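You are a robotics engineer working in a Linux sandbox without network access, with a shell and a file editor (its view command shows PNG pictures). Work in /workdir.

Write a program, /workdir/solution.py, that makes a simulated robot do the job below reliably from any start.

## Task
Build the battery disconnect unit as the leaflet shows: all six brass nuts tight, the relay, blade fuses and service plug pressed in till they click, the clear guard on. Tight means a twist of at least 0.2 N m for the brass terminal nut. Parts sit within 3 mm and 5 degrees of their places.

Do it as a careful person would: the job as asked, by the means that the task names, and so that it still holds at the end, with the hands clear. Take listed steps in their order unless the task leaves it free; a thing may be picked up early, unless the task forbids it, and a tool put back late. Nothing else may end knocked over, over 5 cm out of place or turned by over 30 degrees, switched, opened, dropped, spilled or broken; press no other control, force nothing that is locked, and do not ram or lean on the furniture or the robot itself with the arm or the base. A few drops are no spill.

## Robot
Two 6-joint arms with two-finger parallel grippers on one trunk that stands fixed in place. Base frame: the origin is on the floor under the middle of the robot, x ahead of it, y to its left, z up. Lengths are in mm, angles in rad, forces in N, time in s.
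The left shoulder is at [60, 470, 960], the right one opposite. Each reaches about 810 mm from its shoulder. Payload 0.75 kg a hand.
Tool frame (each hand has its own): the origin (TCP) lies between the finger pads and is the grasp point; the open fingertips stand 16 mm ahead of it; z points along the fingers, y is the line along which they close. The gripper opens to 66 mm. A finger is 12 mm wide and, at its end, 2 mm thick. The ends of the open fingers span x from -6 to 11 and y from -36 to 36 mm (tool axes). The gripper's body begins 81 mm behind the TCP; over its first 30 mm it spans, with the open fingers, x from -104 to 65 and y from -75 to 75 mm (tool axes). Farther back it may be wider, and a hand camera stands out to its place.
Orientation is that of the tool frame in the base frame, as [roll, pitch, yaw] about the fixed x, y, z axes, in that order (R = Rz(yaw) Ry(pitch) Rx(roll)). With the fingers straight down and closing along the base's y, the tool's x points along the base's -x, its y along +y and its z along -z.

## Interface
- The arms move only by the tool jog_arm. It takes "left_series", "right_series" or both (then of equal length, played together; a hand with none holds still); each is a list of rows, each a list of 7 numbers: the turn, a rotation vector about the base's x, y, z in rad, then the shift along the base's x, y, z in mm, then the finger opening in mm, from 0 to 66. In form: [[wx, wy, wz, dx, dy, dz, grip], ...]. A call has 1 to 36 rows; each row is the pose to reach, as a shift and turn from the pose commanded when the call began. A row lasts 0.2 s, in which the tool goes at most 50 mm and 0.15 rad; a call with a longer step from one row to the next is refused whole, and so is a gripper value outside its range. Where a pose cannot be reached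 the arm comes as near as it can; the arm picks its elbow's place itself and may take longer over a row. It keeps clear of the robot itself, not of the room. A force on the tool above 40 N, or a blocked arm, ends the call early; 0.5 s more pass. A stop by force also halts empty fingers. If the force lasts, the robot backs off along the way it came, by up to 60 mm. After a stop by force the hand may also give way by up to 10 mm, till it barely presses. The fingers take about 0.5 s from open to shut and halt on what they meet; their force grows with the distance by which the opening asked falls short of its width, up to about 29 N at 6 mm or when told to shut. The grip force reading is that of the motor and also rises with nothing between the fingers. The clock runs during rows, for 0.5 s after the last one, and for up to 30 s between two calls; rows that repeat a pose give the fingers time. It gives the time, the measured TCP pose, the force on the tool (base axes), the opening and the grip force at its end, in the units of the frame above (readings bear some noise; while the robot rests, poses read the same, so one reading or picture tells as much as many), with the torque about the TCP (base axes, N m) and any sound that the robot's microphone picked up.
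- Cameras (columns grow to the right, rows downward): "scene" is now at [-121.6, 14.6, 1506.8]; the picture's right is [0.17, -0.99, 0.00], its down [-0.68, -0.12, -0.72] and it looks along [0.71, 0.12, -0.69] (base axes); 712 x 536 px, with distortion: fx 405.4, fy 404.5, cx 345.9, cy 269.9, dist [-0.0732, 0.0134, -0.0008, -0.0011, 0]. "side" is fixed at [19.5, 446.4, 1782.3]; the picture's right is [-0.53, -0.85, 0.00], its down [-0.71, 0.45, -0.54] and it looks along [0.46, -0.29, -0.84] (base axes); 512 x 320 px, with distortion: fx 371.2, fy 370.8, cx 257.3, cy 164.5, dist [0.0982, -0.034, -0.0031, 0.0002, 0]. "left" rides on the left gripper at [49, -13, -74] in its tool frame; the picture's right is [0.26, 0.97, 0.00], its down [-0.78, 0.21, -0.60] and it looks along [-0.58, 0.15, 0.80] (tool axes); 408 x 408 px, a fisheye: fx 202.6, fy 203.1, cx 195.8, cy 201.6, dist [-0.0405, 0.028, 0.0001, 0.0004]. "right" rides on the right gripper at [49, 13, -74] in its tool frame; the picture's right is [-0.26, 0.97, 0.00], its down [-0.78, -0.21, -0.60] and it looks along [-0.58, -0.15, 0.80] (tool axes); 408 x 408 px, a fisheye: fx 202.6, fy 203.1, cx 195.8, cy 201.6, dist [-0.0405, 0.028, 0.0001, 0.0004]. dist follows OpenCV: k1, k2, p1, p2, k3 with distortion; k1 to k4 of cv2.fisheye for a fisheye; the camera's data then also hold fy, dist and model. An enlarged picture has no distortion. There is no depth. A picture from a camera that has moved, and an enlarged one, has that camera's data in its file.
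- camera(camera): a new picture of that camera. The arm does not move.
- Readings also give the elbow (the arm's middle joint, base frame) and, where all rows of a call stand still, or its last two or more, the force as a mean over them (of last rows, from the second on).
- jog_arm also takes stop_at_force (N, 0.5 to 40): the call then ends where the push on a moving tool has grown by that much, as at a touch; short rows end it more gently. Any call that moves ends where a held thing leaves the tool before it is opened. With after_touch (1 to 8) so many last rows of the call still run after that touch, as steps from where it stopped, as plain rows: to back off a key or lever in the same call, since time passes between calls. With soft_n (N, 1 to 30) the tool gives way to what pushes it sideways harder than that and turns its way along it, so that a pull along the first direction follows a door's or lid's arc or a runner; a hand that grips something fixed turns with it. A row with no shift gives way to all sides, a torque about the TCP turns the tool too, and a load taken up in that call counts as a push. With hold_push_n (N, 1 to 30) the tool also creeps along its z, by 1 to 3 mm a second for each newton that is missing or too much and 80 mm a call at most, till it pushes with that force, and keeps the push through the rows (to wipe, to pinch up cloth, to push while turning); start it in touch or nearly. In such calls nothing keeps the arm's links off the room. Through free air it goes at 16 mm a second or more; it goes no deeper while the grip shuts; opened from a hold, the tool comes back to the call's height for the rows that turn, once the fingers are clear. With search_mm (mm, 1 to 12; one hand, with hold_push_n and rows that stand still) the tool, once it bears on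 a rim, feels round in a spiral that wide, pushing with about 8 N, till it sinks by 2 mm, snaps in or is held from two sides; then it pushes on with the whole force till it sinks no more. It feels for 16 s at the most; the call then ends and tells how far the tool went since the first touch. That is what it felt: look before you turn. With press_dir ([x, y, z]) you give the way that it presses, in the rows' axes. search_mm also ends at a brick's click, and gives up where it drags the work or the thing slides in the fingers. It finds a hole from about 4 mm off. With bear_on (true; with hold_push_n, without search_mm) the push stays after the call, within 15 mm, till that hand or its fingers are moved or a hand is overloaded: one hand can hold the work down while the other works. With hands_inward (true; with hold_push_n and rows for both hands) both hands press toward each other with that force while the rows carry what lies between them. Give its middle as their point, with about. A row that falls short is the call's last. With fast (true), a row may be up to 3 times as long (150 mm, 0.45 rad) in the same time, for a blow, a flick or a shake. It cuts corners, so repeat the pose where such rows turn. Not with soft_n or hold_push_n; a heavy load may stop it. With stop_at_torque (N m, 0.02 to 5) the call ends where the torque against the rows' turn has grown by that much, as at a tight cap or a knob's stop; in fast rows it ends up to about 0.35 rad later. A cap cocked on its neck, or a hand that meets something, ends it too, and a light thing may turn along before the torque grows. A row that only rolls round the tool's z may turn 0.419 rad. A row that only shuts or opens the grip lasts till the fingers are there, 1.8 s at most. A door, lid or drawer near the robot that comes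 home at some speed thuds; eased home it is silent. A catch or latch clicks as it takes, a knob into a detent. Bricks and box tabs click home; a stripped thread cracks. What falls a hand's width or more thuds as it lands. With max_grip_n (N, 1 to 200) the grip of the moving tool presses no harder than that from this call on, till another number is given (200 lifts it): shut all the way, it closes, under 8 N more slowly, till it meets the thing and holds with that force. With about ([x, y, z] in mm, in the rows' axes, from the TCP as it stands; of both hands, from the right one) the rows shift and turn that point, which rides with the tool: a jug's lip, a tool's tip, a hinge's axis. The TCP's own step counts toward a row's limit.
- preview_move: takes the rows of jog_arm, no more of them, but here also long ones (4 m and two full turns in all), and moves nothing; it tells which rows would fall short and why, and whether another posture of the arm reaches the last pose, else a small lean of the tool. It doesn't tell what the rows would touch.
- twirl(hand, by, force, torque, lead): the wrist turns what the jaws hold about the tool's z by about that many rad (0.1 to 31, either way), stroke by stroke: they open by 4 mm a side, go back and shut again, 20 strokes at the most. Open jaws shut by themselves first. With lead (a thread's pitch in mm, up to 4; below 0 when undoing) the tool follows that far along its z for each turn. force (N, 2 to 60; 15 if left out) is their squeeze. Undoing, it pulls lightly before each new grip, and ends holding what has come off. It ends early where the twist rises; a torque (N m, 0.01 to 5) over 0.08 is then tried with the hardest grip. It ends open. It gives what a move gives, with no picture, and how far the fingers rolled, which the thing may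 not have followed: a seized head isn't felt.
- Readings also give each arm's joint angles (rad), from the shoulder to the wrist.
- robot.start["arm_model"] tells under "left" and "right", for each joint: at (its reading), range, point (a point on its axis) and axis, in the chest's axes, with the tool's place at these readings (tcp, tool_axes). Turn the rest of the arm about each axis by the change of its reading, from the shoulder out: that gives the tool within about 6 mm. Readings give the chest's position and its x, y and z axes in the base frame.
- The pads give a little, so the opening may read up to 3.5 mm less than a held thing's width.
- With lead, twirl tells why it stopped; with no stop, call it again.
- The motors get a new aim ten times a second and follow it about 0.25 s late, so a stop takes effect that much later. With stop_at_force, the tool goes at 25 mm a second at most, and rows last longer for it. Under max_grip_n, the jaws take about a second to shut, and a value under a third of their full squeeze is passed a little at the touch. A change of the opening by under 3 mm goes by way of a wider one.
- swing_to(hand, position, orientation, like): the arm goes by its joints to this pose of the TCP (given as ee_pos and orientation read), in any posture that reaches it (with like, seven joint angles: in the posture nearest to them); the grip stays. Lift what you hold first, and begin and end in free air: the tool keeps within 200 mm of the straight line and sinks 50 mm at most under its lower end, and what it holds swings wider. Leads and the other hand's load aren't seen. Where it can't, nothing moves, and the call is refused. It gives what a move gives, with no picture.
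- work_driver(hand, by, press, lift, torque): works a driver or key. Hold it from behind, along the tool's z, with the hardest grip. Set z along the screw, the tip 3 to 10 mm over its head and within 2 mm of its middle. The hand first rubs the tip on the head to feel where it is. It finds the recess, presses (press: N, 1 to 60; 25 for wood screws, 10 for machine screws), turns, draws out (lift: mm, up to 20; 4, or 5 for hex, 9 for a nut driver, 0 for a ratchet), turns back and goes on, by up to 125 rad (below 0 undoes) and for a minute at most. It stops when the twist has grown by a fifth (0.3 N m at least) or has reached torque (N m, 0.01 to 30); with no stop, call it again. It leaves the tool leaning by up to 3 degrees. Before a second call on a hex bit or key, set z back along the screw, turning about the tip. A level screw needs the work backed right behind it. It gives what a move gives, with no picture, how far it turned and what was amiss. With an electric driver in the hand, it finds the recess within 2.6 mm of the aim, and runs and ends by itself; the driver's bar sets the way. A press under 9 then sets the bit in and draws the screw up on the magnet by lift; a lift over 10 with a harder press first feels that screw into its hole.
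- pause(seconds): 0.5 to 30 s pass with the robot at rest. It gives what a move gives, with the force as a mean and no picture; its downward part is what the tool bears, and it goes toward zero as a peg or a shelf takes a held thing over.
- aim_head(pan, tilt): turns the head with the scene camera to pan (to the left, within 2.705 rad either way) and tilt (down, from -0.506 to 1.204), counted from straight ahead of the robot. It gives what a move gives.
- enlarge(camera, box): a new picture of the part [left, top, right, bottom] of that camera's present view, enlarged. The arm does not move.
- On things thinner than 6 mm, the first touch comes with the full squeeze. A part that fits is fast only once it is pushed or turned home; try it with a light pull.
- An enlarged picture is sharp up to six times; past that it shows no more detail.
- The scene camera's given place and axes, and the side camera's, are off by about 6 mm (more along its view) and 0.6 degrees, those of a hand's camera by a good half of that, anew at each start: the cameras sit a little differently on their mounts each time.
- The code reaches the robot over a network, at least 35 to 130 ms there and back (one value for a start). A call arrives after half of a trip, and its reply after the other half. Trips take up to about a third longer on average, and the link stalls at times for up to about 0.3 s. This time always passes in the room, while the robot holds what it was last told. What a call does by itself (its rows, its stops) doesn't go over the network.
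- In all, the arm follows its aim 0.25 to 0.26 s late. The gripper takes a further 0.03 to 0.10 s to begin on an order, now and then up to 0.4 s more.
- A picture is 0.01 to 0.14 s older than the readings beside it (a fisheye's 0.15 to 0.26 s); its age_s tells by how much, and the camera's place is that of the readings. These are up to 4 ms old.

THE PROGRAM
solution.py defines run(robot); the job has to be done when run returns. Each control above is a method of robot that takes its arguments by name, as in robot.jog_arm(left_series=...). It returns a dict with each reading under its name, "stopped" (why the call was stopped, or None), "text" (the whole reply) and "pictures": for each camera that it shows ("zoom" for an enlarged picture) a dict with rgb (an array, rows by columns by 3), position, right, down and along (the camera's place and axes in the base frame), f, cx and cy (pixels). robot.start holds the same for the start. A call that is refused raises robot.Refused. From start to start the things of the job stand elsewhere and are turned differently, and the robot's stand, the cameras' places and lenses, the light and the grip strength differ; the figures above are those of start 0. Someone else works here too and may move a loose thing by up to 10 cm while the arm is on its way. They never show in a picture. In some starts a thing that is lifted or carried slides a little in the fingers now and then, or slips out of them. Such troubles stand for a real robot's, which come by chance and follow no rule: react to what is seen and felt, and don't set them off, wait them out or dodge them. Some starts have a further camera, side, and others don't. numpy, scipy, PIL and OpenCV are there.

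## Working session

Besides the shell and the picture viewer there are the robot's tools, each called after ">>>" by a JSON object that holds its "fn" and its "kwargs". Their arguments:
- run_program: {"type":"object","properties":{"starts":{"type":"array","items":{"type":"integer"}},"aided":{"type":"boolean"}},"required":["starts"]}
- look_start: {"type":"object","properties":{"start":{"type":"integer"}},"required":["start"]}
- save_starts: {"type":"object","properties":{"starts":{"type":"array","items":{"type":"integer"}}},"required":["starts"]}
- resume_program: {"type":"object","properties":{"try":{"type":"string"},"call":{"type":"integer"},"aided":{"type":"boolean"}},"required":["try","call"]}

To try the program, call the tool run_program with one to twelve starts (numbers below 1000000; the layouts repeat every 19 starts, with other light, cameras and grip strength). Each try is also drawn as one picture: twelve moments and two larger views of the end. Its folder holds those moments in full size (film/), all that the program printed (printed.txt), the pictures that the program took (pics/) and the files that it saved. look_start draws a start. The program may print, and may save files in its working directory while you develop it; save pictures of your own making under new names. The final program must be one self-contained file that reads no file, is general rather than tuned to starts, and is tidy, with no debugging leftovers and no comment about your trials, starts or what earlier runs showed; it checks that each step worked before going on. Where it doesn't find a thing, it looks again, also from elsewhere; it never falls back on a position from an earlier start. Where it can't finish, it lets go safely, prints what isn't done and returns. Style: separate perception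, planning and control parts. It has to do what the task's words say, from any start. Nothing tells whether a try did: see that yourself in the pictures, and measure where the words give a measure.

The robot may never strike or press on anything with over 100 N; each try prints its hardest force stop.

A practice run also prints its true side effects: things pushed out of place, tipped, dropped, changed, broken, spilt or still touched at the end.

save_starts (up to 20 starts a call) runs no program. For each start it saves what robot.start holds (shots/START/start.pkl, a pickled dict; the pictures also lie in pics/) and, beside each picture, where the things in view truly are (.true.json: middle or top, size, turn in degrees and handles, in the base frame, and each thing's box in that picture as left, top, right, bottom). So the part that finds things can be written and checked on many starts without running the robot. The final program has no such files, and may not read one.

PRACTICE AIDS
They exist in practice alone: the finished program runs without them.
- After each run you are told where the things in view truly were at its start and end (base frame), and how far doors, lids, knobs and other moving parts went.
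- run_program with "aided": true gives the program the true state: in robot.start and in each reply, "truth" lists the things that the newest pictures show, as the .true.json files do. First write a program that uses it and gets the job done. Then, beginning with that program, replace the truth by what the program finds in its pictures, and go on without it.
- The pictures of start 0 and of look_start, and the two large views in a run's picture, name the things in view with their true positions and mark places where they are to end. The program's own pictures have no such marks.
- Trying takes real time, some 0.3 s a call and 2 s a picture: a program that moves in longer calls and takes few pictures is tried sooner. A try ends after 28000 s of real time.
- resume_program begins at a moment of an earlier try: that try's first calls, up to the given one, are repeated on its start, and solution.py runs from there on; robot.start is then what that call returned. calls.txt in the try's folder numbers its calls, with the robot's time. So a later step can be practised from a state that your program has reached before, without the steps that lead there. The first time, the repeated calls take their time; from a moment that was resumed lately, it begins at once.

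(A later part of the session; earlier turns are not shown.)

```bash
cd /workdir; cat src/k_job.py; cat src/i_holds.py
```

```text
from j_skills import *  # build: drop
import contextlib  # build: import

# ----------------------------------------------------------------------------
# The job
# ----------------------------------------------------------------------------

PATCH = np.array(list(itertools.product(*[np.linspace(-80, 80, 9)] * 2, [0])))      # what one look from near takes in, round a spot


class Job(Worker):
    ATTEMPTS = 8
    PATIENCE = 1500     # a step that has taken so long (s) is not begun anew

    def __init__(self, robot):
        super().__init__(robot)
        self.done, self.shunned, self.keep_off, self.lost, self.trusted = [], [], [], [], []

    def steps(self):
        """The steps in the leaflet's order, by name."""
        steps = {"chassis": self.bring_chassis}
        for place in PLACES:
            steps[place.name] = functools.partial(self.fit, place)
            if place.kind is NUT:
                steps[place.name + " tight"] = functools.partial(self.tighten, place)
        return steps

    def run(self):
        try:
            if not self.world.chassis:
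                self.prepare()
                __import__("rig").checkpoint(self, "cal")  # build: drop
            for name, step in self.steps().items():
                if name not in self.done:
                    self.say("==", name)  # build: drop
                    self.persist(step)
                    self.done.append(name)
                    __import__("rig").checkpoint(self, name.replace(" ", "_"))  # build: drop
        except Trouble as trouble:
            print(f"Giving up: {trouble}.")
        self.finish()
        left = [name for name in self.steps() if name not in self.done]
        print("Not done: " + ", ".join(left) + "." if left else "The disconnect unit is built.")

    def prepare(self):
        """Finds the bench and the things on it, and learns where the hands truly are."""
        self.clear_view()
        for _ in range(3):
            picture = self.eyes.survey()
            if self.world.lay_out(picture):
                break
        else:
            raise Trouble("the chassis is not to be seen")
        self.world.find(picture, PARTS)
        for arm in self.arms:
            self.calibrate(arm)

    def persist(self, step):
        """Does a step; after any trouble the hands are cleared and the bench is looked over anew."""
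        began = self.link.readings["clock"]
        for attempt in range(self.ATTEMPTS):
            if self.link.readings["clock"] - began > self.PATIENCE:
                break
            try:
                if attempt:
                    self.recover()
                return step()
            except Trouble as trouble:
                print(f"Trouble: {trouble}.")
                self.lost += [trouble.thing] if isinstance(trouble, Lost) else []
                self.say("trouble")  # build: drop
        raise Trouble("the step failed again and again")

    def clear_hand(self, arm, for_good=False):
        """Sets down what the hand holds, or opens it, and takes it out of the way. What has nowhere to lie stays in it, or for good goes back."""
        if arm.held:
            self.back_off(arm, upward=True)
            self.eyes.see_held(arm)
            rest = self.planner.put_away(arm, self.keep_off)
            if rest is not None or for_good:
                self.set_down(arm, arm.held.origin if rest is None else rest)
        elif np.abs(arm.joints() - self.rest_posture(arm)).max() > 0.1:
            self.let_go(arm)
        self.park(arm)

    def recover(self):
        lost = [thing for thing in self.world.things if thing in self.lost]
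        for thing in lost:
            self.world.forget(thing)
        for arm in self.arms:
            self.clear_hand(arm)
        self.eyes.see_chassis()
        for thing in lost:
            if self.world.over_chassis(thing, 40):
                self.look_for(thing.kind, np.r_[thing.middle()[:2], self.world.bench_z + 45])
        self.make_way()
        self.eyes.take_stock()

    def finish(self):
        for arm, _ in itertools.product(self.arms if self.world.chassis else (), range(3)):
            with contextlib.suppress(Trouble):
                self.clear_hand(arm, True)

    def carry_out(self, move, place=None):
        """Does a planned move, or what of it the thing's true pose allows. A way of taking it that fails is shunned at that spot."""
        arm, thing = move.arm, move.thing
        self.shunned.append(Attempt(thing.kind, thing.middle(), arm, (thing.pose @ move.pick)[:3, :3]))
        if not self.take(move):
            self.shunned.pop()
            return
        fits = self.planner.putting_costs(arm, move.goal[None])[0] < np.inf
        rest = None if fits else self.planner.put_away(arm, self.keep_off)
        self.say("did not fit", rest is None) if not fits else None  # build: drop
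        if rest is None and move.final:
            self.seat(arm, inverse(self.world.chassis.pose) @ move.goal, place)
        else:
            self.set_down(arm, move.goal if rest is None else rest)
        if fits:
            self.shunned.pop()

    def bring_chassis(self):
        """Draws the chassis within both arms' reach, after moving what is in its way or on the wrong side."""
        for _ in range(6):
            goal = self.planner.chassis_goal()
            if norm((goal - self.world.chassis.pose)[:3, 3]) < 12:
                self.keep_off = []
                return
            self.keep_off = [self.planner.lane(goal)]
            self.stage(goal, self.keep_off[0])
            self.make_way()
            self.eyes.take_stock()
            move = self.planner.clearing_move(goal, self.shunned)
            if move:
                self.carry_out(move)
            elif not any(lies_in(thing, self.keep_off[0]) for thing in self.world.things):
                self.tow(goal)
        raise Trouble("the chassis is not yet within reach")

    def stage(self, goal, lane):
        things = self.planner.allotment(goal)
        for k, place in sorted(((k, p) for k, p in enumerate(PLACES) if p.name in things), key=lambda kp: not lies_in(things[kp[1].name], lane)):
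            thing, ends = things[place.name], self.planner.ends(place, goal, self.planner.foreseen(goal, PLACES[:k]))[0]
            for _ in range(5):
                move = self.planner.staging_move(thing, ends, lane, self.shunned)
                if not move:
                    break
                self.carry_out(move)
            if lies_in(thing, lane):
                self.draw_out(thing)

    def thing_for(self, place):
        """The loose thing that goes to a place. One that is missing is sought anew."""
        for search in (self.recover, functools.partial(self.seek, place.kind), None):
            thing = self.planner.allotment(self.world.chassis.pose).get(place.name)
            if thing:
                return thing
            if search:
                search()
        raise Trouble(f"no {place.kind.name} is to be found")

    def seek(self, kind):
        """Looks for a missing thing with the hands' cameras: on the chassis, then on the bench, first where the head sees least."""
        self.world.ghosts.clear()
        spots = apply(self.world.bench, [(x, y, MAT + 10) for x in range(-480, 481, 160) for y in (-135, 0, 135)])
        spots = sorted(spots, key=lambda spot: self.eyes.share_seen(self.eyes.head, None, spot + PATCH))
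        for spot in [*apply(self.world.chassis.pose, [(x, y, 45) for x in (-70, 70) for y in (-50, 50)]), *spots]:
            if len(self.world.of_kind(kind)) < kind.count:
                self.look_for(kind, spot)

    def look_for(self, kind, spot):
        with contextlib.suppress(Trouble):
            picture = self.eyes.from_hand(self.look_from_near(spot), spot + PATCH, 0)
            self.world.find(picture, [kind], self.eyes.robot(), (spot, 120))
            __import__("rig").keep_scene(picture, self.eyes)  # build: drop

    def ended_in(self, place):
        """Looks whether a thing that was lost has ended in this place, and tells whether it sits there.
        A nut on the stud may have stuck in the thread; turning it will tell, so it is given one chance."""
        goal = self.world.chassis.pose @ place.pose
        there = [thing for thing in self.world.of_kind(place.kind) if not thing.place and norm((thing.pose - goal)[:3, 3]) < 20]
        if not there:
            self.make_way()
            there = list(filter(None, (self.eyes.see_at(place.kind, shift(z=z) @ goal) for z in (0, place.depth - 2))))[:1]
            self.world.things += there
        for thing in there if place.name not in self.trusted else ():
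            off = apply(inverse(goal), thing.pose[:3, 3])
            turn = tilt_of(thing.pose) if place.kind is NUT else place.kind.off(thing.pose, goal)[1]
            if norm(off[:2]) < 3 and off[2] < (place.depth + 1.5 if place.kind is NUT else 2.6) and turn < 6 * DEG:
                self.trusted.append(place.name)
                thing.place = place
                return True
        return False

    def fit(self, place):
        if any(thing.place is place for thing in self.world.things):
            return
        self.eyes.see_chassis(1.0)
        if any(thing.kind is place.kind for thing in self.lost) and self.ended_in(place):
            return
        for arm in self.arms:
            if arm.held and arm.held.thing.kind is place.kind:
                return self.seat(arm, self.planner.goal_as_held(arm, place, True)[1], place)
        for _ in range(10):
            thing = self.thing_for(place)
            move = self.planner.next_move(thing, place, self.shunned)
            self.say("plan %.1f" % self.planner.cost, move and (move.final, move.arm.side))  # build: drop
            if move:
                self.carry_out(move, place)
            else:
                self.draw_out(thing)
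            if thing.place:
                return
        raise Trouble(f"there is no way to get the {place.name} into its place")

    def tighten(self, place):
        self.fit(place)
        self.screw(next(thing for thing in self.world.things if thing.place is place))


def run(robot):
    Job(robot).run()
from h_sight import *  # build: drop

# ----------------------------------------------------------------------------
# Planning: how each thing can be held, and where it belongs
# ----------------------------------------------------------------------------

PINCH = np.array([3.0, 0.0, 11.0])      # where the pads bear, in the tool frame
HOVER = 42.0                            # a hand comes to a hold, and leaves it, from so far back
LIFT = 30.0                             # a thing is lifted straight up by so much
SURE_LIFT = 13.8                        # with much more torque on it (N m), the shoulder no longer rises
PITCH = 1.25                            # of the studs' thread
STROKE_STEP = 7.5                       # between the poses of a stroke (degrees)
NUT_OPENING = 34.0                      # how far the fingers open between two strokes

Grip = namedtuple("Grip", "centre axis width cost", defaults=[0.0])
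# depth: how far the thing sinks in from where it first meets the chassis; sights: where it does so; entered: the depth that shows it is in.
Place = namedtuple("Place", "name kind pose depth sights entered clicks", defaults=[2.5, False])
# pick: the tool's pose in the thing's frame as the fingers shut; hold: the same once the thing has turned to the fingers.
Move = namedtuple("Move", "thing arm pick hold width opening goal final")
# tool: its pose with the shut fingertips on a thing; way: the shift by which they slide it.
Drag = namedtuple("Drag", "arm tool way")
# A thing of this kind, at this spot, was to be taken by this arm with its tool's axes so.
Attempt = namedtuple("Attempt", "kind spot arm axes")


def around(axis, start, degrees):
    return [rot_exp(axis * a * DEG) @ start for a in degrees]


GRIPS = {
    CONTACTOR: [Grip((0, 0, 38), axis, 41.4, 2 * axis[0] ** 2) for axis in around(UP, Y_AXIS, (0, -18, 18, -34, 34))]
    + [Grip((0, 0, z), axis, 41.4, cost) for axis in around(UP, Y_AXIS, range(0, 180, 15)) for z, cost in ((24, 2.0), (14, 4.0))],
    SENSOR: [Grip((0, 0, 2), Y_AXIS, 29.8), Grip((0, 0, 8), X_AXIS, 39.4, 0.8), Grip((0, 0, 0), UP, 22, 0.5)],
    MAIN_FUSE: [Grip((0, 0, 0), axis, 25.8) for axis in around(X_AXIS, Y_AXIS, range(0, 180, 12))] + [Grip((0, 0, z), X_AXIS, 51.6, 2.0) for z in (-11, 11)],
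    NUT: [Grip((0, 0, 11.5), axis, 26.8) for axis in around(UP, X_AXIS, range(15, 180, 30))] + [Grip((0, 0, 8), UP, 16, 3.0)]
    + [Grip((0, 0, 7.5), axis, 26.8, 3.0) for axis in around(UP, X_AXIS, (15, 75, 135))],
    BARRIER: [Grip((x, 0, 55), Y_AXIS, 3, abs(x) / 12) for x in (0, -20, 20, -35, 35)],
    RELAY: [Grip((0, 0, 27), axis, 27.7) for axis in (X_AXIS, Y_AXIS)],
    RESISTOR: [Grip((0, 0, 11), Y_AXIS, 15.8), Grip((0, 0, 11), X_AXIS, 47.8, 0.3), Grip((0, 0, 8.9), UP, 17.8, 0.5)]
    + [Grip((0, y, z), X_AXIS, 47.8, 3.0) for y in (-5, 5) for z in (7, 9.5)],
    **{kind: [Grip((x, 0, 26), Y_AXIS, 28.7, abs(x) / 8) for x in (0, -2.4, 2.4, -4.4, 4.4)] + [Grip((0, 0, 27), X_AXIS, 7.2, 0.2)]
       + [Grip((x, y, 16.9), UP, 33.8, 3.0 + abs(y) / 4) for x in (-3.6, 3.6) for y in (0, -7, 7)]
       + [Grip((x, 0, z), Y_AXIS, 28.7, 4.0) for x in (-4.4, 4.4) for z in (14, 33)] for kind in BLADE_FUSES},
    GUARD: [Grip((x, 0, 86), Y_AXIS, 16, abs(x) / 20) for x in (0, -14, 14)],
    PLUG: [Grip((0, 0, 48), X_AXIS, 13.8), Grip((0, 0, 48), Y_AXIS, 39.5), Grip((0, 0, 28), Y_AXIS, 47.6, 0.6), Grip((0, 0, 29), X_AXIS, 23.7, 0.3)],
}

RESTS = {
    CONTACTOR: UPRIGHT + ON_SIDE, SENSOR: UPRIGHT + ON_SIDE, NUT: UPRIGHT + ON_SIDE, BARRIER: [], RELAY: ON_FACE + ON_SIDE, RESISTOR: UPRIGHT + ON_SIDE,
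    MAIN_FUSE: [rot_x(a * DEG) for a in range(0, 360, 60)], PLUG: UPRIGHT + ON_FACE, GUARD: UPRIGHT, **{kind: ON_FACE for kind in BLADE_FUSES},
}

BAR_ENDS = np.array([(-47.5, 0, 0), (47.5, 0, 0)])
BARS = [Place("back contactor", CONTACTOR, shift(47.5, POST_Y[1], FLOOR), 15.2, BAR_ENDS + 45 * UP),
        Place("front contactor", CONTACTOR, shift(47.5, POST_Y[0], FLOOR), 15.2, BAR_ENDS + 45 * UP),
        Place("main fuse", MAIN_FUSE, shift(-47.5, POST_Y[1], 64.5), 12.2, BAR_ENDS),
        Place("current sensor", SENSOR, shift(-47.5, POST_Y[0], 68.3), 12.2, BAR_ENDS - 4 * UP)]
NUTS = [Place(f"{row} {column} nut", NUT, shift(x, y, top - 8.9), 9.8, [6 * UP], 1.3)
        for row, y in zip(("back", "front"), POST_Y[::-1]) for column, x, top in zip(("left", "middle", "right"), POST_X, STUD_TOP)]
PLATE = Place("barrier plate", BARRIER, shift(0, 36, FLOOR), 25.6, [(-108, 0, 0), (108, 0, 0)])
SMALL_PARTS = [Place("relay", RELAY, shift(-26, SOCKET_Y, 20.7), 10.8, [4 * UP], clicks=True),
               Place("resistor", RESISTOR, shift(-92.1, SOCKET_Y, FLOOR), 10.4, [(-30, 0, 0), (30, 0, 0)])]
SMALL_PARTS += [Place(kind.name, kind, shift(x, SOCKET_Y, 19.5), 12, [4 * UP], clicks=True) for kind, x in zip(BLADE_FUSES, FUSE_X.values())]
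COVER = Place("guard", GUARD, shift(0, 36, FLOOR), 9.8, [(x, y, 10) for x in (-127, 127) for y in (-67, 67)])
SERVICE = Place("service plug", PLUG, shift(108, SOCKET_Y, 19.5), 16, [6 * UP], clicks=True)
PLACES = [*BARS, *NUTS, PLATE, *SMALL_PARTS, COVER, SERVICE]

PALM_POINTS = {side: shape.skin(12.0) for side, shape in PALM_SHAPES.items()}
FINGER_POINTS = FINGER_SHAPES[1].skin(5.0)
FINGERTIPS = np.array([(x, y, 16.0) for x in (-2.5, 8.5) for y in (-1.5, 1.5)])      # the corners of the shut fingers' ends
FINGER_MARGINS = (16 - FINGER_POINTS[:, 2]) / 45


def spread(poses, points):
    """The points as each of the poses carries them."""
    return np.asarray(points, np.float32) @ poses[..., :3, :3].swapaxes(-1, -2).astype(np.float32) + poses[..., None, :3, 3].astype(np.float32)


def finger_frames(tools, openings):
    """The frames in which FINGER_POINTS give the two fingers of each tool."""
    frames = np.array([tools, tools * (1, -1, 1, 1)])
    frames[..., 3] += frames[..., 1] * np.asarray(openings)[..., None] / 2
    return frames


def backed(tools, by=HOVER):
    """Poses of the tool, drawn back along its fingers."""
    return tools @ shift(z=-by)


def clear_of(shape, tools, openings):
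    """For each pose of the tool in a shape's frame: whether the hand keeps out of the shape."""
    parts = [*spread(finger_frames(tools, openings), FINGER_POINTS), *(spread(tools, points) for points in PALM_POINTS.values())]
    return np.array([shape.gap(points, 1.0).min() > 0 for points in np.concatenate(parts, 1)], bool)


def askew(tools, yaw, lean):
    """Poses of the tool, turned about their pinch: about the upright, and so that one finger goes lower than the other."""
    axes, result = unit(np.cross(tools[:, :3, 1], UP)), tools.copy()
    result[:, :3, :3] = rot_z(yaw * DEG) @ Rotation.from_rotvec(axes * lean * DEG).as_matrix() @ tools[:, :3, :3]
    result[:, :3, 3] += (tools - result)[:, :3, :3] @ PINCH + 0.1 * abs(lean) * UP
    return result


class Holds:
    """The ways to hold a kind of thing: poses of the tool in the thing's frame, with the width between the fingers and a cost."""

    def __init__(self, kind):
        holds = []
        for grip in GRIPS[kind]:
            start = -UP if abs(grip.axis[2]) < 1e-6 else X_AXIS
            for z, y in itertools.product(around(grip.axis, start, np.arange(0, 360, 7.5)), (grip.axis, -grip.axis)):
                R = np.c_[np.cross(y, z), y, z]
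                holds.append((make_pose(R, grip.centre - R @ PINCH), grip.width, grip.cost))
        poses, widths, costs = (np.array(column) for column in zip(*holds))
        clear = clear_of(kind.shape, poses, widths + 2)
        self.poses, self.widths, self.costs = poses[clear], widths[clear], costs[clear]


def from_above(tools, kind):
    """Which poses of the tool point downward enough, with the fingers side by side. For a heavy thing it may lie flatter, which spares the shoulder."""
    return (tools[..., 2, 2] < -math.cos((76 if kind is CONTACTOR else 56) * DEG)) & (np.abs(tools[..., 2, 1]) < math.sin(33 * DEG))


def slant_cost(tools):
    return (np.arccos(np.clip(-tools[..., 2, 2], -1, 1)) / (42 * DEG)) ** 2 + (tools[..., 2, 1] / 0.33) ** 2


def posture_cost(arm, tools, lift=LIFT, weight=0.0):
    """How awkward it is for the arm to hold its tool at these poses; inf where it can't, or can't lift it from there."""
    q = arm.model.solve(tools)
    slack = np.minimum(joint_slack(q), joint_slack(arm.model.solve(shift(z=lift) @ tools)))
    stretch = (np.maximum(0, BENT + 0.25 - q[..., 2]) / 0.3) ** 2 + weight * (np.maximum(0, BENT + 0.1 - q[..., 2]) / 0.3) ** 2
    stretch += (np.maximum(0, shoulder_load(q, weight) - SURE_LIFT) / 0.2) ** 2
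    cost = slant_cost(tools) + 1.2 * np.exp(-np.abs(slack) / 0.05) + stretch
    return np.where(slack > 0.012, cost, np.inf)


class Relief:
    """The height of what stands on the bench, in cells of 1 mm, and the same grown sideways: it tells how far points keep from it."""

    CORNER, SIZE = np.array([150, -780], np.float32), (720, 1560)
    RADII = (0, 1, 2, 3, 5, 8, 14, 24, 40)

    def __init__(self, bodies, bench_z):
        height = np.full(self.SIZE[::-1], bench_z, np.float32)
        pieces = [apply(body.pose, piece.points) for body in bodies for piece in body.shape.pieces if piece.face is None]
        for points in sorted(pieces, key=lambda points: points[:, 2].max()):
            outline = cv2.convexHull(np.round(16 * (points[:, :2] - self.CORNER)).astype(np.int32))
            cv2.fillConvexPoly(height, outline, points[:, 2].max(), shift=4)
        self.grown = {0: height}
        for radius in range(1, self.RADII[-1] + 1):
            height = cv2.dilate(height, cv2.getStructuringElement(cv2.MORPH_CROSS if radius % 2 else cv2.MORPH_RECT, (3, 3)))
            if radius in self.RADII:
                self.grown[radius] = height

    def cells(self, points):
        x, y = (np.clip(points[..., k] - self.CORNER[k] + 0.5, 0, self.SIZE[k] - 1).astype(np.int32) for k in (0, 1))
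        return y * self.SIZE[0] + x

    def gap(self, poses, points, limit, margins=0.0):
        """For each pose: the least gap, less its margin, of the points that it carries; up to limit, and below 0 for a touch."""
        least = []
        for some in np.array_split(poses.reshape(-1, 4, 4), poses.size // 8000 + 1):
            carried = spread(some, points)
            cells, z = self.cells(carried).ravel(), carried[..., 2].ravel()
            gaps, near = np.full(len(z), -np.inf, np.float32), slice(None)
            for radius in self.RADII[min(np.searchsorted(self.RADII, limit + np.max(margins)), len(self.RADII) - 1)::-1]:
                gaps[near] = np.maximum(gaps[near], np.minimum(radius, z[near] - self.grown[radius].ravel()[cells[near]]))
                near = np.arange(len(z))[near][gaps[near] < radius]
            least.append((gaps.reshape(len(some), len(points)) - margins).min(1, initial=limit))
        return np.concatenate(least).reshape(poses.shape[:-2])

    def palm_gap(self, arm, tools, limit):
        return self.gap(tools, PALM_POINTS[arm.side], limit, 4.0)

    def finger_gap(self, tools, openings, limit):
        return self.gap(finger_frames(tools, openings), FINGER_POINTS, limit, FINGER_MARGINS).min(0)

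    def hand_gap(self, arm, tools, openings, limit):
        return np.minimum(self.palm_gap(arm, tools, limit), self.finger_gap(tools, openings, limit))

    def access(self, arm, tools, widths, plays):
        """What it costs to bring open fingers to these poses, inf where there is no room, and how wide they then open."""
        tools = shift(z=1.2) @ tools
        palm = np.minimum(self.palm_gap(arm, tools, 3.0), self.palm_gap(arm, backed(tools), 3.0))
        costs, openings = [], np.array([np.minimum(WIDEST, widths + 2 * play) for play in plays])
        shut = self.finger_gap(tools, widths + 3, 0.0) > -1.0
        for play, opening in zip(plays, openings):
            gap = np.minimum(palm, self.finger_gap(tools, opening, 3.0))
            costs.append(np.where(shut & (gap > 0.4), 0.3 * (3 - gap) + 0.1 * (plays[0] - play), np.inf))
        return np.min(costs, 0), np.choose(np.argmin(costs, 0), openings)

    def room(self, points):
        """How far points lie from any thing or step of the ground."""
        level = self.grown[0]
        free = (self.grown[1] < level + 1) & (level < level.min() + MAT + 1)
        return cv2.distanceTransform(free.astype(np.uint8), cv2.DIST_L2, 3).ravel()[self.cells(points)]
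```

```bash
cd /workdir; cat src/f_world.py; cat tmp/e1.py; cat tmp/u5.py; cat tmp/td.py; cat tmp/lg.sh; cat tmp/p1.py
```

```text
from e_search import *  # build: drop

# ----------------------------------------------------------------------------
# Perception: what stands where on the bench
# ----------------------------------------------------------------------------
# The bench's frame lies midway between the two mats: x to the right, y to the back.

USUAL_BENCH_Z = 740.0
TRAY_X = (-305.0, 305.0)
BENCH_X, BENCH_Y = (-610.0, 600.0), (-214.0, 350.0)
LEAFLET = Shape([box((-212, 212), (y, y + 9), (1.73 * (y - 168), 1.73 * (y - 159)), "white", edges=False) for y in range(168, 330, 8)])
TUB = Shape([box((595, 900), (60, 400), (0, 130), "white", edges=False)])
DECK = Shape([box((0, 208), (-780, 780), (0, 892), "clear", edges=False)])      # the robot's own, in the base frame, with the berth that the arms give it


def stitched(tiles, wide):
    """One picture out of enlarged parts of the picture wide, each brought to its brightness."""
    f = float(np.median([t["f"] for t in tiles]))
    corners = np.array([(np.array([(0, 0), t["rgb"].shape[1::-1]]) - (t["cx"], t["cy"])) * f / t["f"] for t in tiles])
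    low, size = corners[:, 0].min(0), (corners[:, 1].max(0) - corners[:, 0].min(0)).astype(int)
    rgb, whole = np.zeros((size[1], size[0], 3), np.uint16), Picture(wide)
    for tile in tiles:
        part = Picture(tile)
        grid = np.stack(np.meshgrid(*(np.linspace(10, n - 10, 30) for n in part.size)), -1)
        there = whole.project(part.pose[:3, 3] + 1000 * part.rays(grid)).reshape(grid.shape)
        gain = np.median((whole.sample(there) + 1) / (part.sample(grid, 4) + 1), (0, 1))
        scale = f / tile["f"]
        warp = np.c_[np.eye(2) * scale, -low - 0.5 - part.centre * scale]
        cv2.warpAffine(np.maximum(part.rgb * gain, 1).astype(np.uint16), warp, tuple(size), dst=rgb,
                       flags=cv2.INTER_CUBIC, borderMode=cv2.BORDER_TRANSPARENT)
    return dict(tiles[0], rgb=rgb, f=f, fy=f * tiles[0].get("fy", tiles[0]["f"]) / tiles[0]["f"], cx=-low[0], cy=-low[1])


class World:
    """The bench and the things on it."""

    def __init__(self):
        self.bench_z = USUAL_BENCH_Z
        self.head = self.bench = self.chassis = None
        self.trays, self.furniture, self.things, self.ghosts = [], [], [], []

    def bodies(self, without=()):
        return [b for b in [self.chassis, *self.trays, *self.things] if b is not None and b not in without]

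    def move_chassis(self, pose):
        for thing in self.things:
            if thing.place:
                thing.pose = pose @ inverse(self.chassis.pose) @ thing.pose
        self.chassis.pose = pose

    def of_kind(self, kind):
        return [thing for thing in self.things if thing.kind is kind]

    def ground(self, points):
        """The height of the bench, a mat or the chassis' plate under each point."""
        z = np.full(points.shape[:-1], self.bench_z)
        for body, height in [(tray, MAT) for tray in self.trays] + [(self.chassis, FLOOR)] * (self.chassis is not None):
            local = apply(inverse(body.pose), points)[..., :2]
            z[(np.abs(local) < body.shape.bounds[1, :2]).all(-1)] = self.bench_z + height
        return z

    def over_chassis(self, thing, margin=0.0):
        return (np.abs(apply(inverse(self.chassis.pose), thing.middle())[:2]) < CHASSIS.shape.bounds[1, :2] + margin).all()

    def on_bench(self, points, margin=0.0):
        x, y = np.moveaxis(apply(inverse(self.bench), points)[..., :2], -1, 0)
        return (x > BENCH_X[0] + margin) & (x < BENCH_X[1] - margin) & (y > BENCH_Y[0] + margin) & (y < BENCH_Y[1] - margin)

    def lowered(self, shape, T, ray):
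        """The pose slid along ray till the shape rests on the ground."""
        points = apply(T, shape.points)
        return shift(*ray * (points[:, 2] - self.ground(points)).min() / max(-ray[2], 0.2)) @ T

    def lay_out(self, picture):
        """Finds the chassis and the mats in the head's picture, and corrects the camera's pose so that they lie level."""
        self.head, colouring = picture.frame, Colouring(picture, self.bench_z)
        x, y, _ = np.moveaxis(colouring.level(self.bench_z, 4), -1, 0)
        logs = colouring.logs[::4, ::4][(x > 380) & (x < 650) & (np.abs(y) < 560) & colouring.valid[::4, ::4]]
        light = logs.mean(1)
        colouring.balance(np.median(logs[(light > np.percentile(light, 78)) & (light < np.percentile(light, 92))], 0))
        self.bench = self._find_mats(colouring)
        self.trays = [Thing(kind, self.bench @ shift(x)) for kind, x in zip(TRAYS, TRAY_X)]
        found = self.candidates(colouring, CHASSIS)
        if not found:
            return None
        self.chassis = found[0][1].expect((3, 3, 25), (1.0 * DEG, 1.0 * DEG, 2 * DEG))
        Fit([(picture, self.chassis)], [self.chassis], [self.chassis], 1500).run((4, 2, 1), search=True)
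        seen = self.chassis.pose
        level = make_pose(rot_z(yaw_of(seen)), seen[:3, 3])
        picture.frame.pose = level @ inverse(seen) @ picture.frame.pose
        self.chassis.pose, self.bench_z = level, level[2, 3]
        self.bench = self._find_mats(colouring)
        for tray, x in zip(self.trays, TRAY_X):
            tray.pose = self.bench @ shift(x)
            Fit([(picture, tray)], [tray.expect((5, 5, 0.5), (1e-3, 1e-3, 1.5 * DEG))], self.bodies(), 800).run((6, 3, 2), search=True)
        bodies = [body.expect((2, 2, 0.02), (1e-5, 1e-5, DEG), make_pose(rot_z(yaw_of(body.pose)), [*body.pose[:2, 3], self.bench_z]))
                  for body in self.bodies()]
        Fit([(picture, body) for body in bodies], [picture.frame.expect(2, 0.2 * DEG)] + bodies, bodies, 2000).run((2, 1))
        left, right = (tray.pose[:3, 3] for tray in self.trays)
        self.bench = make_pose(rot_z(math.atan2(*(right - left)[1::-1])), (left + right) / 2)
        self.furniture = [Body(LEAFLET, self.bench), Body(TUB, self.bench), Body(DECK, np.eye(4))]
        return self.chassis

    def _find_mats(self, colouring):
        """The bench's frame: where two dark rectangles lie in light surroundings."""
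        cell, best = 4.0, (-np.inf, None)
        u, v = np.meshgrid(np.arange(-470, 471, cell), np.arange(-190, 191, cell))
        beyond = np.maximum(np.abs(np.abs(u) - TRAY_X[1]) - 140, np.abs(v) - 165)
        kernel = (((beyond < 0) & (beyond > -20)) * 1.0 - ((beyond > 0) & (beyond < 20))).astype(np.float32)
        dark = np.clip(-colouring.light / 0.4, 0, 1) * 2 - 1
        dark = (dark * colouring.valid * (colouring.saturation < 0.12)).astype(np.float32)
        x, y = np.meshgrid(np.arange(-720, 721, cell), np.arange(-400, 401, cell))
        for yaw in np.arange(-110, -69, 2) * DEG:
            T = make_pose(rot_z(yaw), (530, 0, self.bench_z))
            cells = colouring.picture.project(apply(T, np.stack([x, y, np.full_like(x, MAT)], -1))) / colouring.stride
            match = cv2.matchTemplate(cv2.remap(dark, cells.astype(np.float32), None, cv2.INTER_LINEAR), kernel, cv2.TM_CCORR)
            row, column = np.unravel_index(match.argmax(), match.shape)
            if match.max() > best[0]:
                best = match.max(), T @ shift(x[row, column] - u[0, 0], y[row, column] - v[0, 0])
        return best[1]

    def coloured(self, picture, others):
        """The picture's colouring, balanced where the bench or a mat should show, with what others account for set aside."""
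        colouring = Colouring(picture, self.bench_z)
        some = np.s_[::5, ::5]
        ground, logs = colouring.level(self.bench_z, 5).reshape(-1, 3), colouring.logs[some].reshape(-1, 3)
        eye = picture.pose[:3, 3]
        _, material, index = cast_rays(self.bodies() + self.furniture + others, eye, unit(ground - eye))
        mat = material == MATERIAL["mat"]
        plain = (mat | (index < 0) & self.on_bench(ground, 10)) & colouring.valid[some].ravel()
        logs = (logs + 0.5 * mat[:, None])[plain] if plain.sum() > 20 else logs
        colouring.balance(np.median(logs, 0) + np.percentile(logs.mean(1), 60) - np.median(logs.mean(1)))
        for body in others:
            colouring.claim(body)
        return colouring

    def candidates(self, colouring, kind, others=(), near=None):
        """Likely things of a kind in the picture, as (merit, thing), the best first. near: (point, distance) to which the search keeps."""
        lifted = colouring.level(near[0][2] if near else self.bench_z + MAT + kind.plain.middle[2], 4)
        x, y = np.moveaxis(apply(inverse(self.bench), lifted)[..., :2], -1, 0)
        allowed = self.on_bench(lifted, -15) & ((np.abs(x) > 214) | (y < 165))
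        if near:
            allowed &= np.linalg.norm(lifted - near[0], axis=-1) < near[1] + kind.plain.radius / 2
        allowed = cv2.resize(allowed.astype(np.uint8), colouring.valid.shape[::-1], interpolation=cv2.INTER_NEAREST) > 0
        found = []
        for seed in colouring.seeds(kind, allowed, 3 if near else 2 * kind.count + 8):
            for floor_z in self.floors(colouring.picture, kind, seed)[:None if near else 1]:
                search = Search(colouring, kind, seed, floor_z)
                poses = search.run(1 + kind.level, UPRIGHT)
                poses += [] if kind.level else search.run(2, ON_FACE + ON_SIDE) + search.run(3, UPRIGHT + ON_FACE + ON_SIDE + [rot_x(math.pi)], True)
                guesses = [T for T, mean in poses if mean > 0.15 or kind is CHASSIS]
                if guesses:
                    found.append(self.best_of(kind, guesses, [colouring.picture], list(others), search))
        return sorted(found, key=lambda f: -f[0])

    def floors(self, picture, kind, pixel):
        """The heights at which a thing seen at a pixel may rest: on the ground, or on what stands on the chassis."""
        if kind is CHASSIS:
            return [self.bench_z]
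        under = lambda z: self.ground(picture.on_level(pixel, z + 15))[0]
        return [under(self.bench_z)] + [z for z in self.bench_z + np.arange(FLOOR + 15, 80, 15) if under(z) > self.bench_z + MAT]

    def search_at(self, colouring, kind, pixel):
        return Search(colouring, kind, pixel, self.floors(colouring.picture, kind, pixel)[0])

    def best_of(self, kind, guesses, pictures, others, search=None):
        """Fits each guess, the best one's look-alikes, and the nearest poses of rest. Gives the merit of the best, and it as a thing."""
        judge = functools.partial(self._judge, kind, pictures, others, search)
        tried = [judge(T) for T in guesses]
        _, merit, best = max(tried, key=lambda t: t[0])
        if (merit > 0.08 or self._by_hand(pictures, best.pose)) and not kind.level:
            tried += [judge(T) for T in kind.look_alikes(best.pose)]
            for _, _, thing in sorted(tried, key=lambda t: -t[0])[:2]:
                R = thing.pose[:3, :3]
                axis = R[:, np.abs(R[2]).argmax()]
                if abs(axis[2]) > math.cos(28 * DEG):
                    tried.append(judge(turned_about(thing.pose, rotation_between(axis * np.sign(axis[2]), UP), thing.middle()), True))
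        return max(tried, key=lambda t: t[0])[1:]

    @staticmethod
    def _by_hand(pictures, T):
        return norm(pictures[-1].pose[:3, 3] - T[:3, 3]) < 450

    def _judge(self, kind, pictures, others, search, start, resting=False):
        """Fits a guess to the pictures' edges. Gives its rank among other guesses, its merit, and the thing."""
        thing, fit, by_hand = Thing(kind, start), None, self._by_hand(pictures, start)
        grounded = kind is not CHASSIS and (resting or not by_hand)
        tilt, yaw = (2 * DEG, 3 * DEG) if kind.level else (1.5 * DEG if resting else 10 * DEG, 10 * DEG)
        for searching, steps in ((True, (1.8, 0.9) if kind.level or by_hand else (0.9,)), (False, (0.6, 0.25) if by_hand else (0.9, 0.3))):
            ray = unit(thing.middle() - (pictures[-1] if grounded else self.head).pose[:3, 3])
            if grounded:
                thing.pose = self.lowered(kind.shape, thing.pose, ray)
            thing.expect((4, 4, 0.5 if grounded and by_hand else 4), (tilt, tilt, yaw), make_pose(start[:3, :3], thing.pose[:3, 3]) if resting else None)
            thing.weight[:3, :3] -= np.outer(ray, ray) * (1 / 4 ** 2 - 1 / 10 ** 2) * (not grounded)
            fit = Fit([(picture, thing) for picture in pictures], [thing], others + [thing], 250).run(steps, searching, thing.middle())
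        if grounded and not by_hand:
            thing.pose = self.lowered(kind.shape, thing.pose, ray)
        quality = np.mean([share for share, count in (fit.quality(picture=picture) for picture in pictures) if count > 10] or [0])
        mean, area = search.mean_evidence(thing.pose) if search else (0.6, 1)
        merit = quality * min(1, quality / 0.35) ** 2 * max(mean, 0) * self._plausible(thing)
        odds = (1.15 if resting else 1) * (1 if self._stays(thing, others) else 0.6)
        if by_hand:
            odds *= fit.quality(picture=pictures[-1])[1] ** 0.7     # the more edges it accounts for, the better
        elif thing.pose[2, 2] < -0.6 and kind is not MAIN_FUSE:
            odds *= 0.55
        thing.debug = quality, mean, fit  # build: drop
        return quality * merit * area ** 0.5 * odds, merit, thing

    def _stays(self, thing, others):
        """Whether a thing would stay as it lies: on a broad side, or against something."""
        up = np.abs(thing.pose[2, :3])
        if up[0] < 0.2 if thing.kind is MAIN_FUSE else (up[0] if thing.kind in BLADE_FUSES else up.max()) > 0.975:
            return True
        points = apply(thing.pose, thing.shape.skin(4.0))
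        points = points[points[:, 2] > self.ground(points) + 4]
        return any(body.shape.gap(apply(inverse(body.pose), points), 3).min(initial=3) < 2.5 for body in others)

    def _plausible(self, thing):
        """Near 1 round the kit; less toward the back of the bench, and for a thing that would stick in the leaflet or in the bench."""
        x, y, z = apply(inverse(self.bench), thing.corners()).T
        sunk = max(0, (y - LEAFLET.bounds[0, 1] - 8)[np.abs(x) < 205].max(initial=0)) * (thing.kind is not GUARD)
        sunk = max(sunk, 2 * (-z.min() - 4) * (thing.kind is not CHASSIS))
        return math.exp(-0.5 * (max(0, y.mean() - 230) / 70) ** 2 - 0.5 * (sunk / 8) ** 2)

    def shows(self, picture, thing, others):
        """Whether the picture shows a thing where it is believed to be."""
        seen = Thing(thing.kind, thing.pose).expect(1.5, 2 * DEG)
        quality = Fit([(picture, seen)], [seen], others + [seen], 250).run((1.2, 0.6, 0.3), at=seen.middle()).quality()[0]
        print("   shows", thing.kind.name, "%.2f" % quality) if quality < 0.45 else None  # build: drop
        return quality > 0.25

    def evidence(self, colouring, thing):
        pixel = colouring.picture.project(apply(thing.pose, thing.kind.plain.middle))
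        return self.search_at(colouring, thing.kind, pixel).mean_evidence(thing.pose)[0]

    def forget(self, thing):
        """Drops a thing that is not where it was believed to be. Its like at that spot is trusted less from now on."""
        self.things.remove(thing)
        self.ghosts.append(thing)

    def find(self, picture, kinds, others=(), near=None):
        """Seeks the things of these kinds that are missing, and adds those that it finds."""
        known = self.bodies() + list(others)
        colouring, found = self.coloured(picture, known), []
        for least in (0.3, 0.2, 0.12):
            for kind in (kind for kind in kinds if len(self.of_kind(kind)) < kind.count):
                for merit, thing in self.candidates(colouring, kind, known, near):
                    merit *= 0.55 ** sum(ghost.kind is kind and norm(ghost.middle() - thing.middle()) < 10 for ghost in self.ghosts)
                    found += [(merit, max(0.1, self.evidence(colouring, thing)), thing)] if merit > 0.12 else []
            for merit, evidence, thing in sorted(found, key=lambda c: -c[0] * c[2].shape.radius ** 0.5):
                if len(self.of_kind(thing.kind)) < thing.kind.count and merit * self.evidence(colouring, thing) / evidence > least:
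                    self.things.append(thing)
                    known.append(thing)
                    colouring.claim(thing)
                    thing.round = least  # build: drop
import re
def sub(f,a,b,n=1):
    p='/workdir/src/'+f; s=open(p).read(); assert s.count(a)>=1,(f,a[:60]); assert n!=1 or s.count(a)==1,(f,a[:60],s.count(a)); open(p,'w').write(s.replace(a,b))
def between(f,a,b,new):
    p='/workdir/src/'+f; s=open(p).read(); i=s.index(a); j=s.index(b,i+1) if b else len(s); open(p,'w').write(s[:i]+new+s[j:])
from inspset import *
os.chdir('/tmp')
for d,c0 in (('/workdir/runs/050_start122',76),('/workdir/runs/050_start27',82),('/workdir/runs/050_start8',74)):
    w=restore(None,d+'/ck_*cal.pkl'); a=w.arms[1]; W=w.world
    shots=[load_shot(d,c) for c in (c0,c0+1)]; shots=[s for s in shots if s is not None]
    T=Picture.stated_pose(shots[-1])@inverse(a.model.camera)
    w.link.readings=dict(w.link.readings,right_ee_pos=T[:3,3],right_orientation=Rotation.from_matrix(T[:3,:3]).as_euler('xyz'),right_gripper_width=53.4)
    c=max(W.of_kind(CONTACTOR),key=lambda c:c.pose[0,3]); P0=c.pose.copy()
    print(d,'belief',c.middle(),'tilt %.1f yaw %.1f'%(tilt_of(c.pose)/DEG,yaw_of(c.pose)/DEG),c.pose[:3,2])
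    it=iter(shots); w.link.shot=lambda *a,**k: next(it)
    j=World._judge
    def jj(s,*a,**k):
        r=j(s,*a,**k); t=r[2]; print('   judge rank %.2f merit %.2f q %.2f ev %.2f'%(r[0],r[1],*t.debug[:2]),'plaus %.2f'%s._plausible(t),t.middle(),t.pose[:3,2],'yaw %.1f'%(yaw_of(t.pose)/DEG),[round(t.debug[2].quality(picture=p)[0],2) for p in a[1]],'sink %.1f'%(apply(t.pose,t.shape.points)[:,2]-s.ground(apply(t.pose,t.shape.points))).min()); return r
    World._judge=jj; t0=time.time(); print(w.eyes.inspect(c,a),time.time()-t0); World._judge=j
from offline import *
print(FINGER_POINTS[FINGER_POINTS[:,2]>15])
for ck in ('036_start16/ck_0080*','043_start35/ck_*cal*','043_start35/ck_1063*'):
    w=restore(None,ck); W=w.world; t=W.of_kind(BLADE_FUSES[1])[0]
    print(t.kind.name,apply(inverse(W.bench),t.middle()),t.middle()); t0=time.time()
    print(w.planner.next_move(t,[p for p in PLACES if p.kind is t.kind][0]),time.time()-t0); t0=time.time()
    d=w.planner.drag(t); print(d and (d.arm.side,d.way,d.tool,d.arm.model.solve(d.tool)),time.time()-t0)
    if d:
        t.pose=shift(*d.way)@t.pose; m=w.planner.next_move(t,[p for p in PLACES if p.kind is t.kind][0]); print(w.planner.cost,m and (m.width,m.final))
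#!/bin/bash
# usage: lg.sh RUN [starts]  -> troubles with their step
r=$1; shift
for d in $(if [ $# -gt 0 ]; then for s in $@; do echo runs/${r}_start$s; done; else ls -d runs/${r}_start*; fi); do echo "## $d"; awk '/\] ==/{step=$0; shown=0} /^Trouble|^Giving|^Not done|^The disc|^rss|CRASH|Error|did not fit|   ! .*(limit|left the|thud|block|crack)/{ if(!shown){print step; shown=1}; getline nx; if ($0 ~ /^Trouble/) print "  ",substr($0,10,90),substr(nx,1,index(nx,"]")); else {print "  ",substr($0,1,130); if (nx ~ /^Trouble|^Not done|^rss/) print "  ",substr(nx,1,130)} }' $d/printed.txt; done
from offline import *
H=functools.cache(Holds)
def tl(T): return '%.0f'%(180-tilt_of(T)/DEG)
def doit(P,thing,move,goal=None):
    arm=move.arm; out=''; other=move.thing is not thing; thing=move.thing
    for a in P.arms:
        if a is not arm: a.q=Worker.rest_posture(a)
    try:
        q=arm.model.solve(backed(thing.pose@move.pick)); P.route(arm,q,move.opening); arm.q=arm.model.solve(shift(z=30)@thing.pose@move.pick)
        q2=arm.model.solve(shift(z=30)@move.goal@move.hold); r=P.route(arm,q2,move.width,(thing,inverse(move.hold))); arm.q=arm.model.solve(backed(move.goal@move.hold))
    except Trouble as e: out='!ROUTE'
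    e=min(arm.model.solve(T)[2] for T in (thing.pose@move.pick,move.goal@move.hold))
    out=arm.side[0].upper()+tl(thing.pose@move.pick)+'>'+tl(move.goal@move.hold)+('(q%.2f)'%e if e<0.95 else '')+('*' if norm(move.pick-move.hold)>1e-6 else '')+out
    thing.pose=move.goal; return ('['+thing.kind.name[:6]+']' if other else '')+out
ORDER=[*BARS,*NUTS,PLATE,*SMALL_PARTS,COVER,SERVICE]
def nm(place): return ''.join(x[:2] if ' ' in place.name else x[:4] for x in place.name.split())
def simulate(W,quiet=False):
    arms=[FakeArm(s) for s in SIDES]; P=Planner(W,arms); P.holds=H
    goal=P.chassis_goal(); lane=P.lane(goal); log=[]; pairs={}; count=0
    from scipy.optimize import linear_sum_assignment
    for kind in PARTS:
        ps=[p for p in ORDER if p.kind is kind]; ts=W.of_kind(kind)
        if ts:
            D=np.array([[norm(t.middle()-(goal@p.pose)[:3,3])**2 for t in ts] for p in ps])
            for i,j in zip(*linear_sum_assignment(D)): pairs[ps[i].name]=ts[j]
    def inl(t): return lane.shape.gap(apply(t.pose,t.shape.skin(5.0)),1).min()<0
    for place in sorted([p for p in ORDER if p.name in pairs],key=lambda p:not inl(pairs[p.name])):
        t=pairs[place.name]; ends=P.ends(place,goal,P.foreseen(goal,ORDER[:ORDER.index(place)]))[0]; s=''
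        for k in range(4):
            m=P.staging_move(t,ends,lane)
            if not m: break
            s+=doit(P,t,m)+' '; count+=1
        if inl(t): s+='INLANE'
        if s.count('>')>2 or 'IN' in s or '*' in s or '!' in s: log.append('A'+nm(place)+' '+s.strip())
    try:
        tools=P.tow_holds(goal)[1]; log.append('tow %.2f'%min(a.model.solve(T)[2] for a,T in zip(arms,tools)))
    except Trouble: log.append('tow FAIL')
    W.chassis.pose=goal
    for place in ORDER:
        s=nm(place)+' '
        if place.name not in pairs: continue
        t=pairs[place.name]; G=goal@place.pose; worst=0
        for k in range(5):
            m=P.next_move(t,place); worst=max(worst,P.cost)
            if not m: s+='FAIL'; break
            s+='%.0f:'%P.cost+doit(P,t,m)+' '; count+=1
            if m.final: break
        t.pose=G; t.place=place
        if place.kind is NUT:
            try: a,ps=P.strokes(t,G[:3,3]); s+=f'{a.side[0]}{len(ps)}@{tl(ps[0])}'; worst=max(worst,9*(len(ps)<9))
            except Trouble: s+='STROKEFAIL'; worst=99
        if worst>(8.5 if 'blade' not in place.name else 11) or '!' in s: log.append(s.strip())
    return f'moves {count} '+'|'.join(log)
if __name__=='__main__':
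    for n in map(int,sys.argv[1:]):
        t0=time.process_time(); r=simulate(world(n)); print(n,'%.0fs'%(time.process_time()-t0),r)
```

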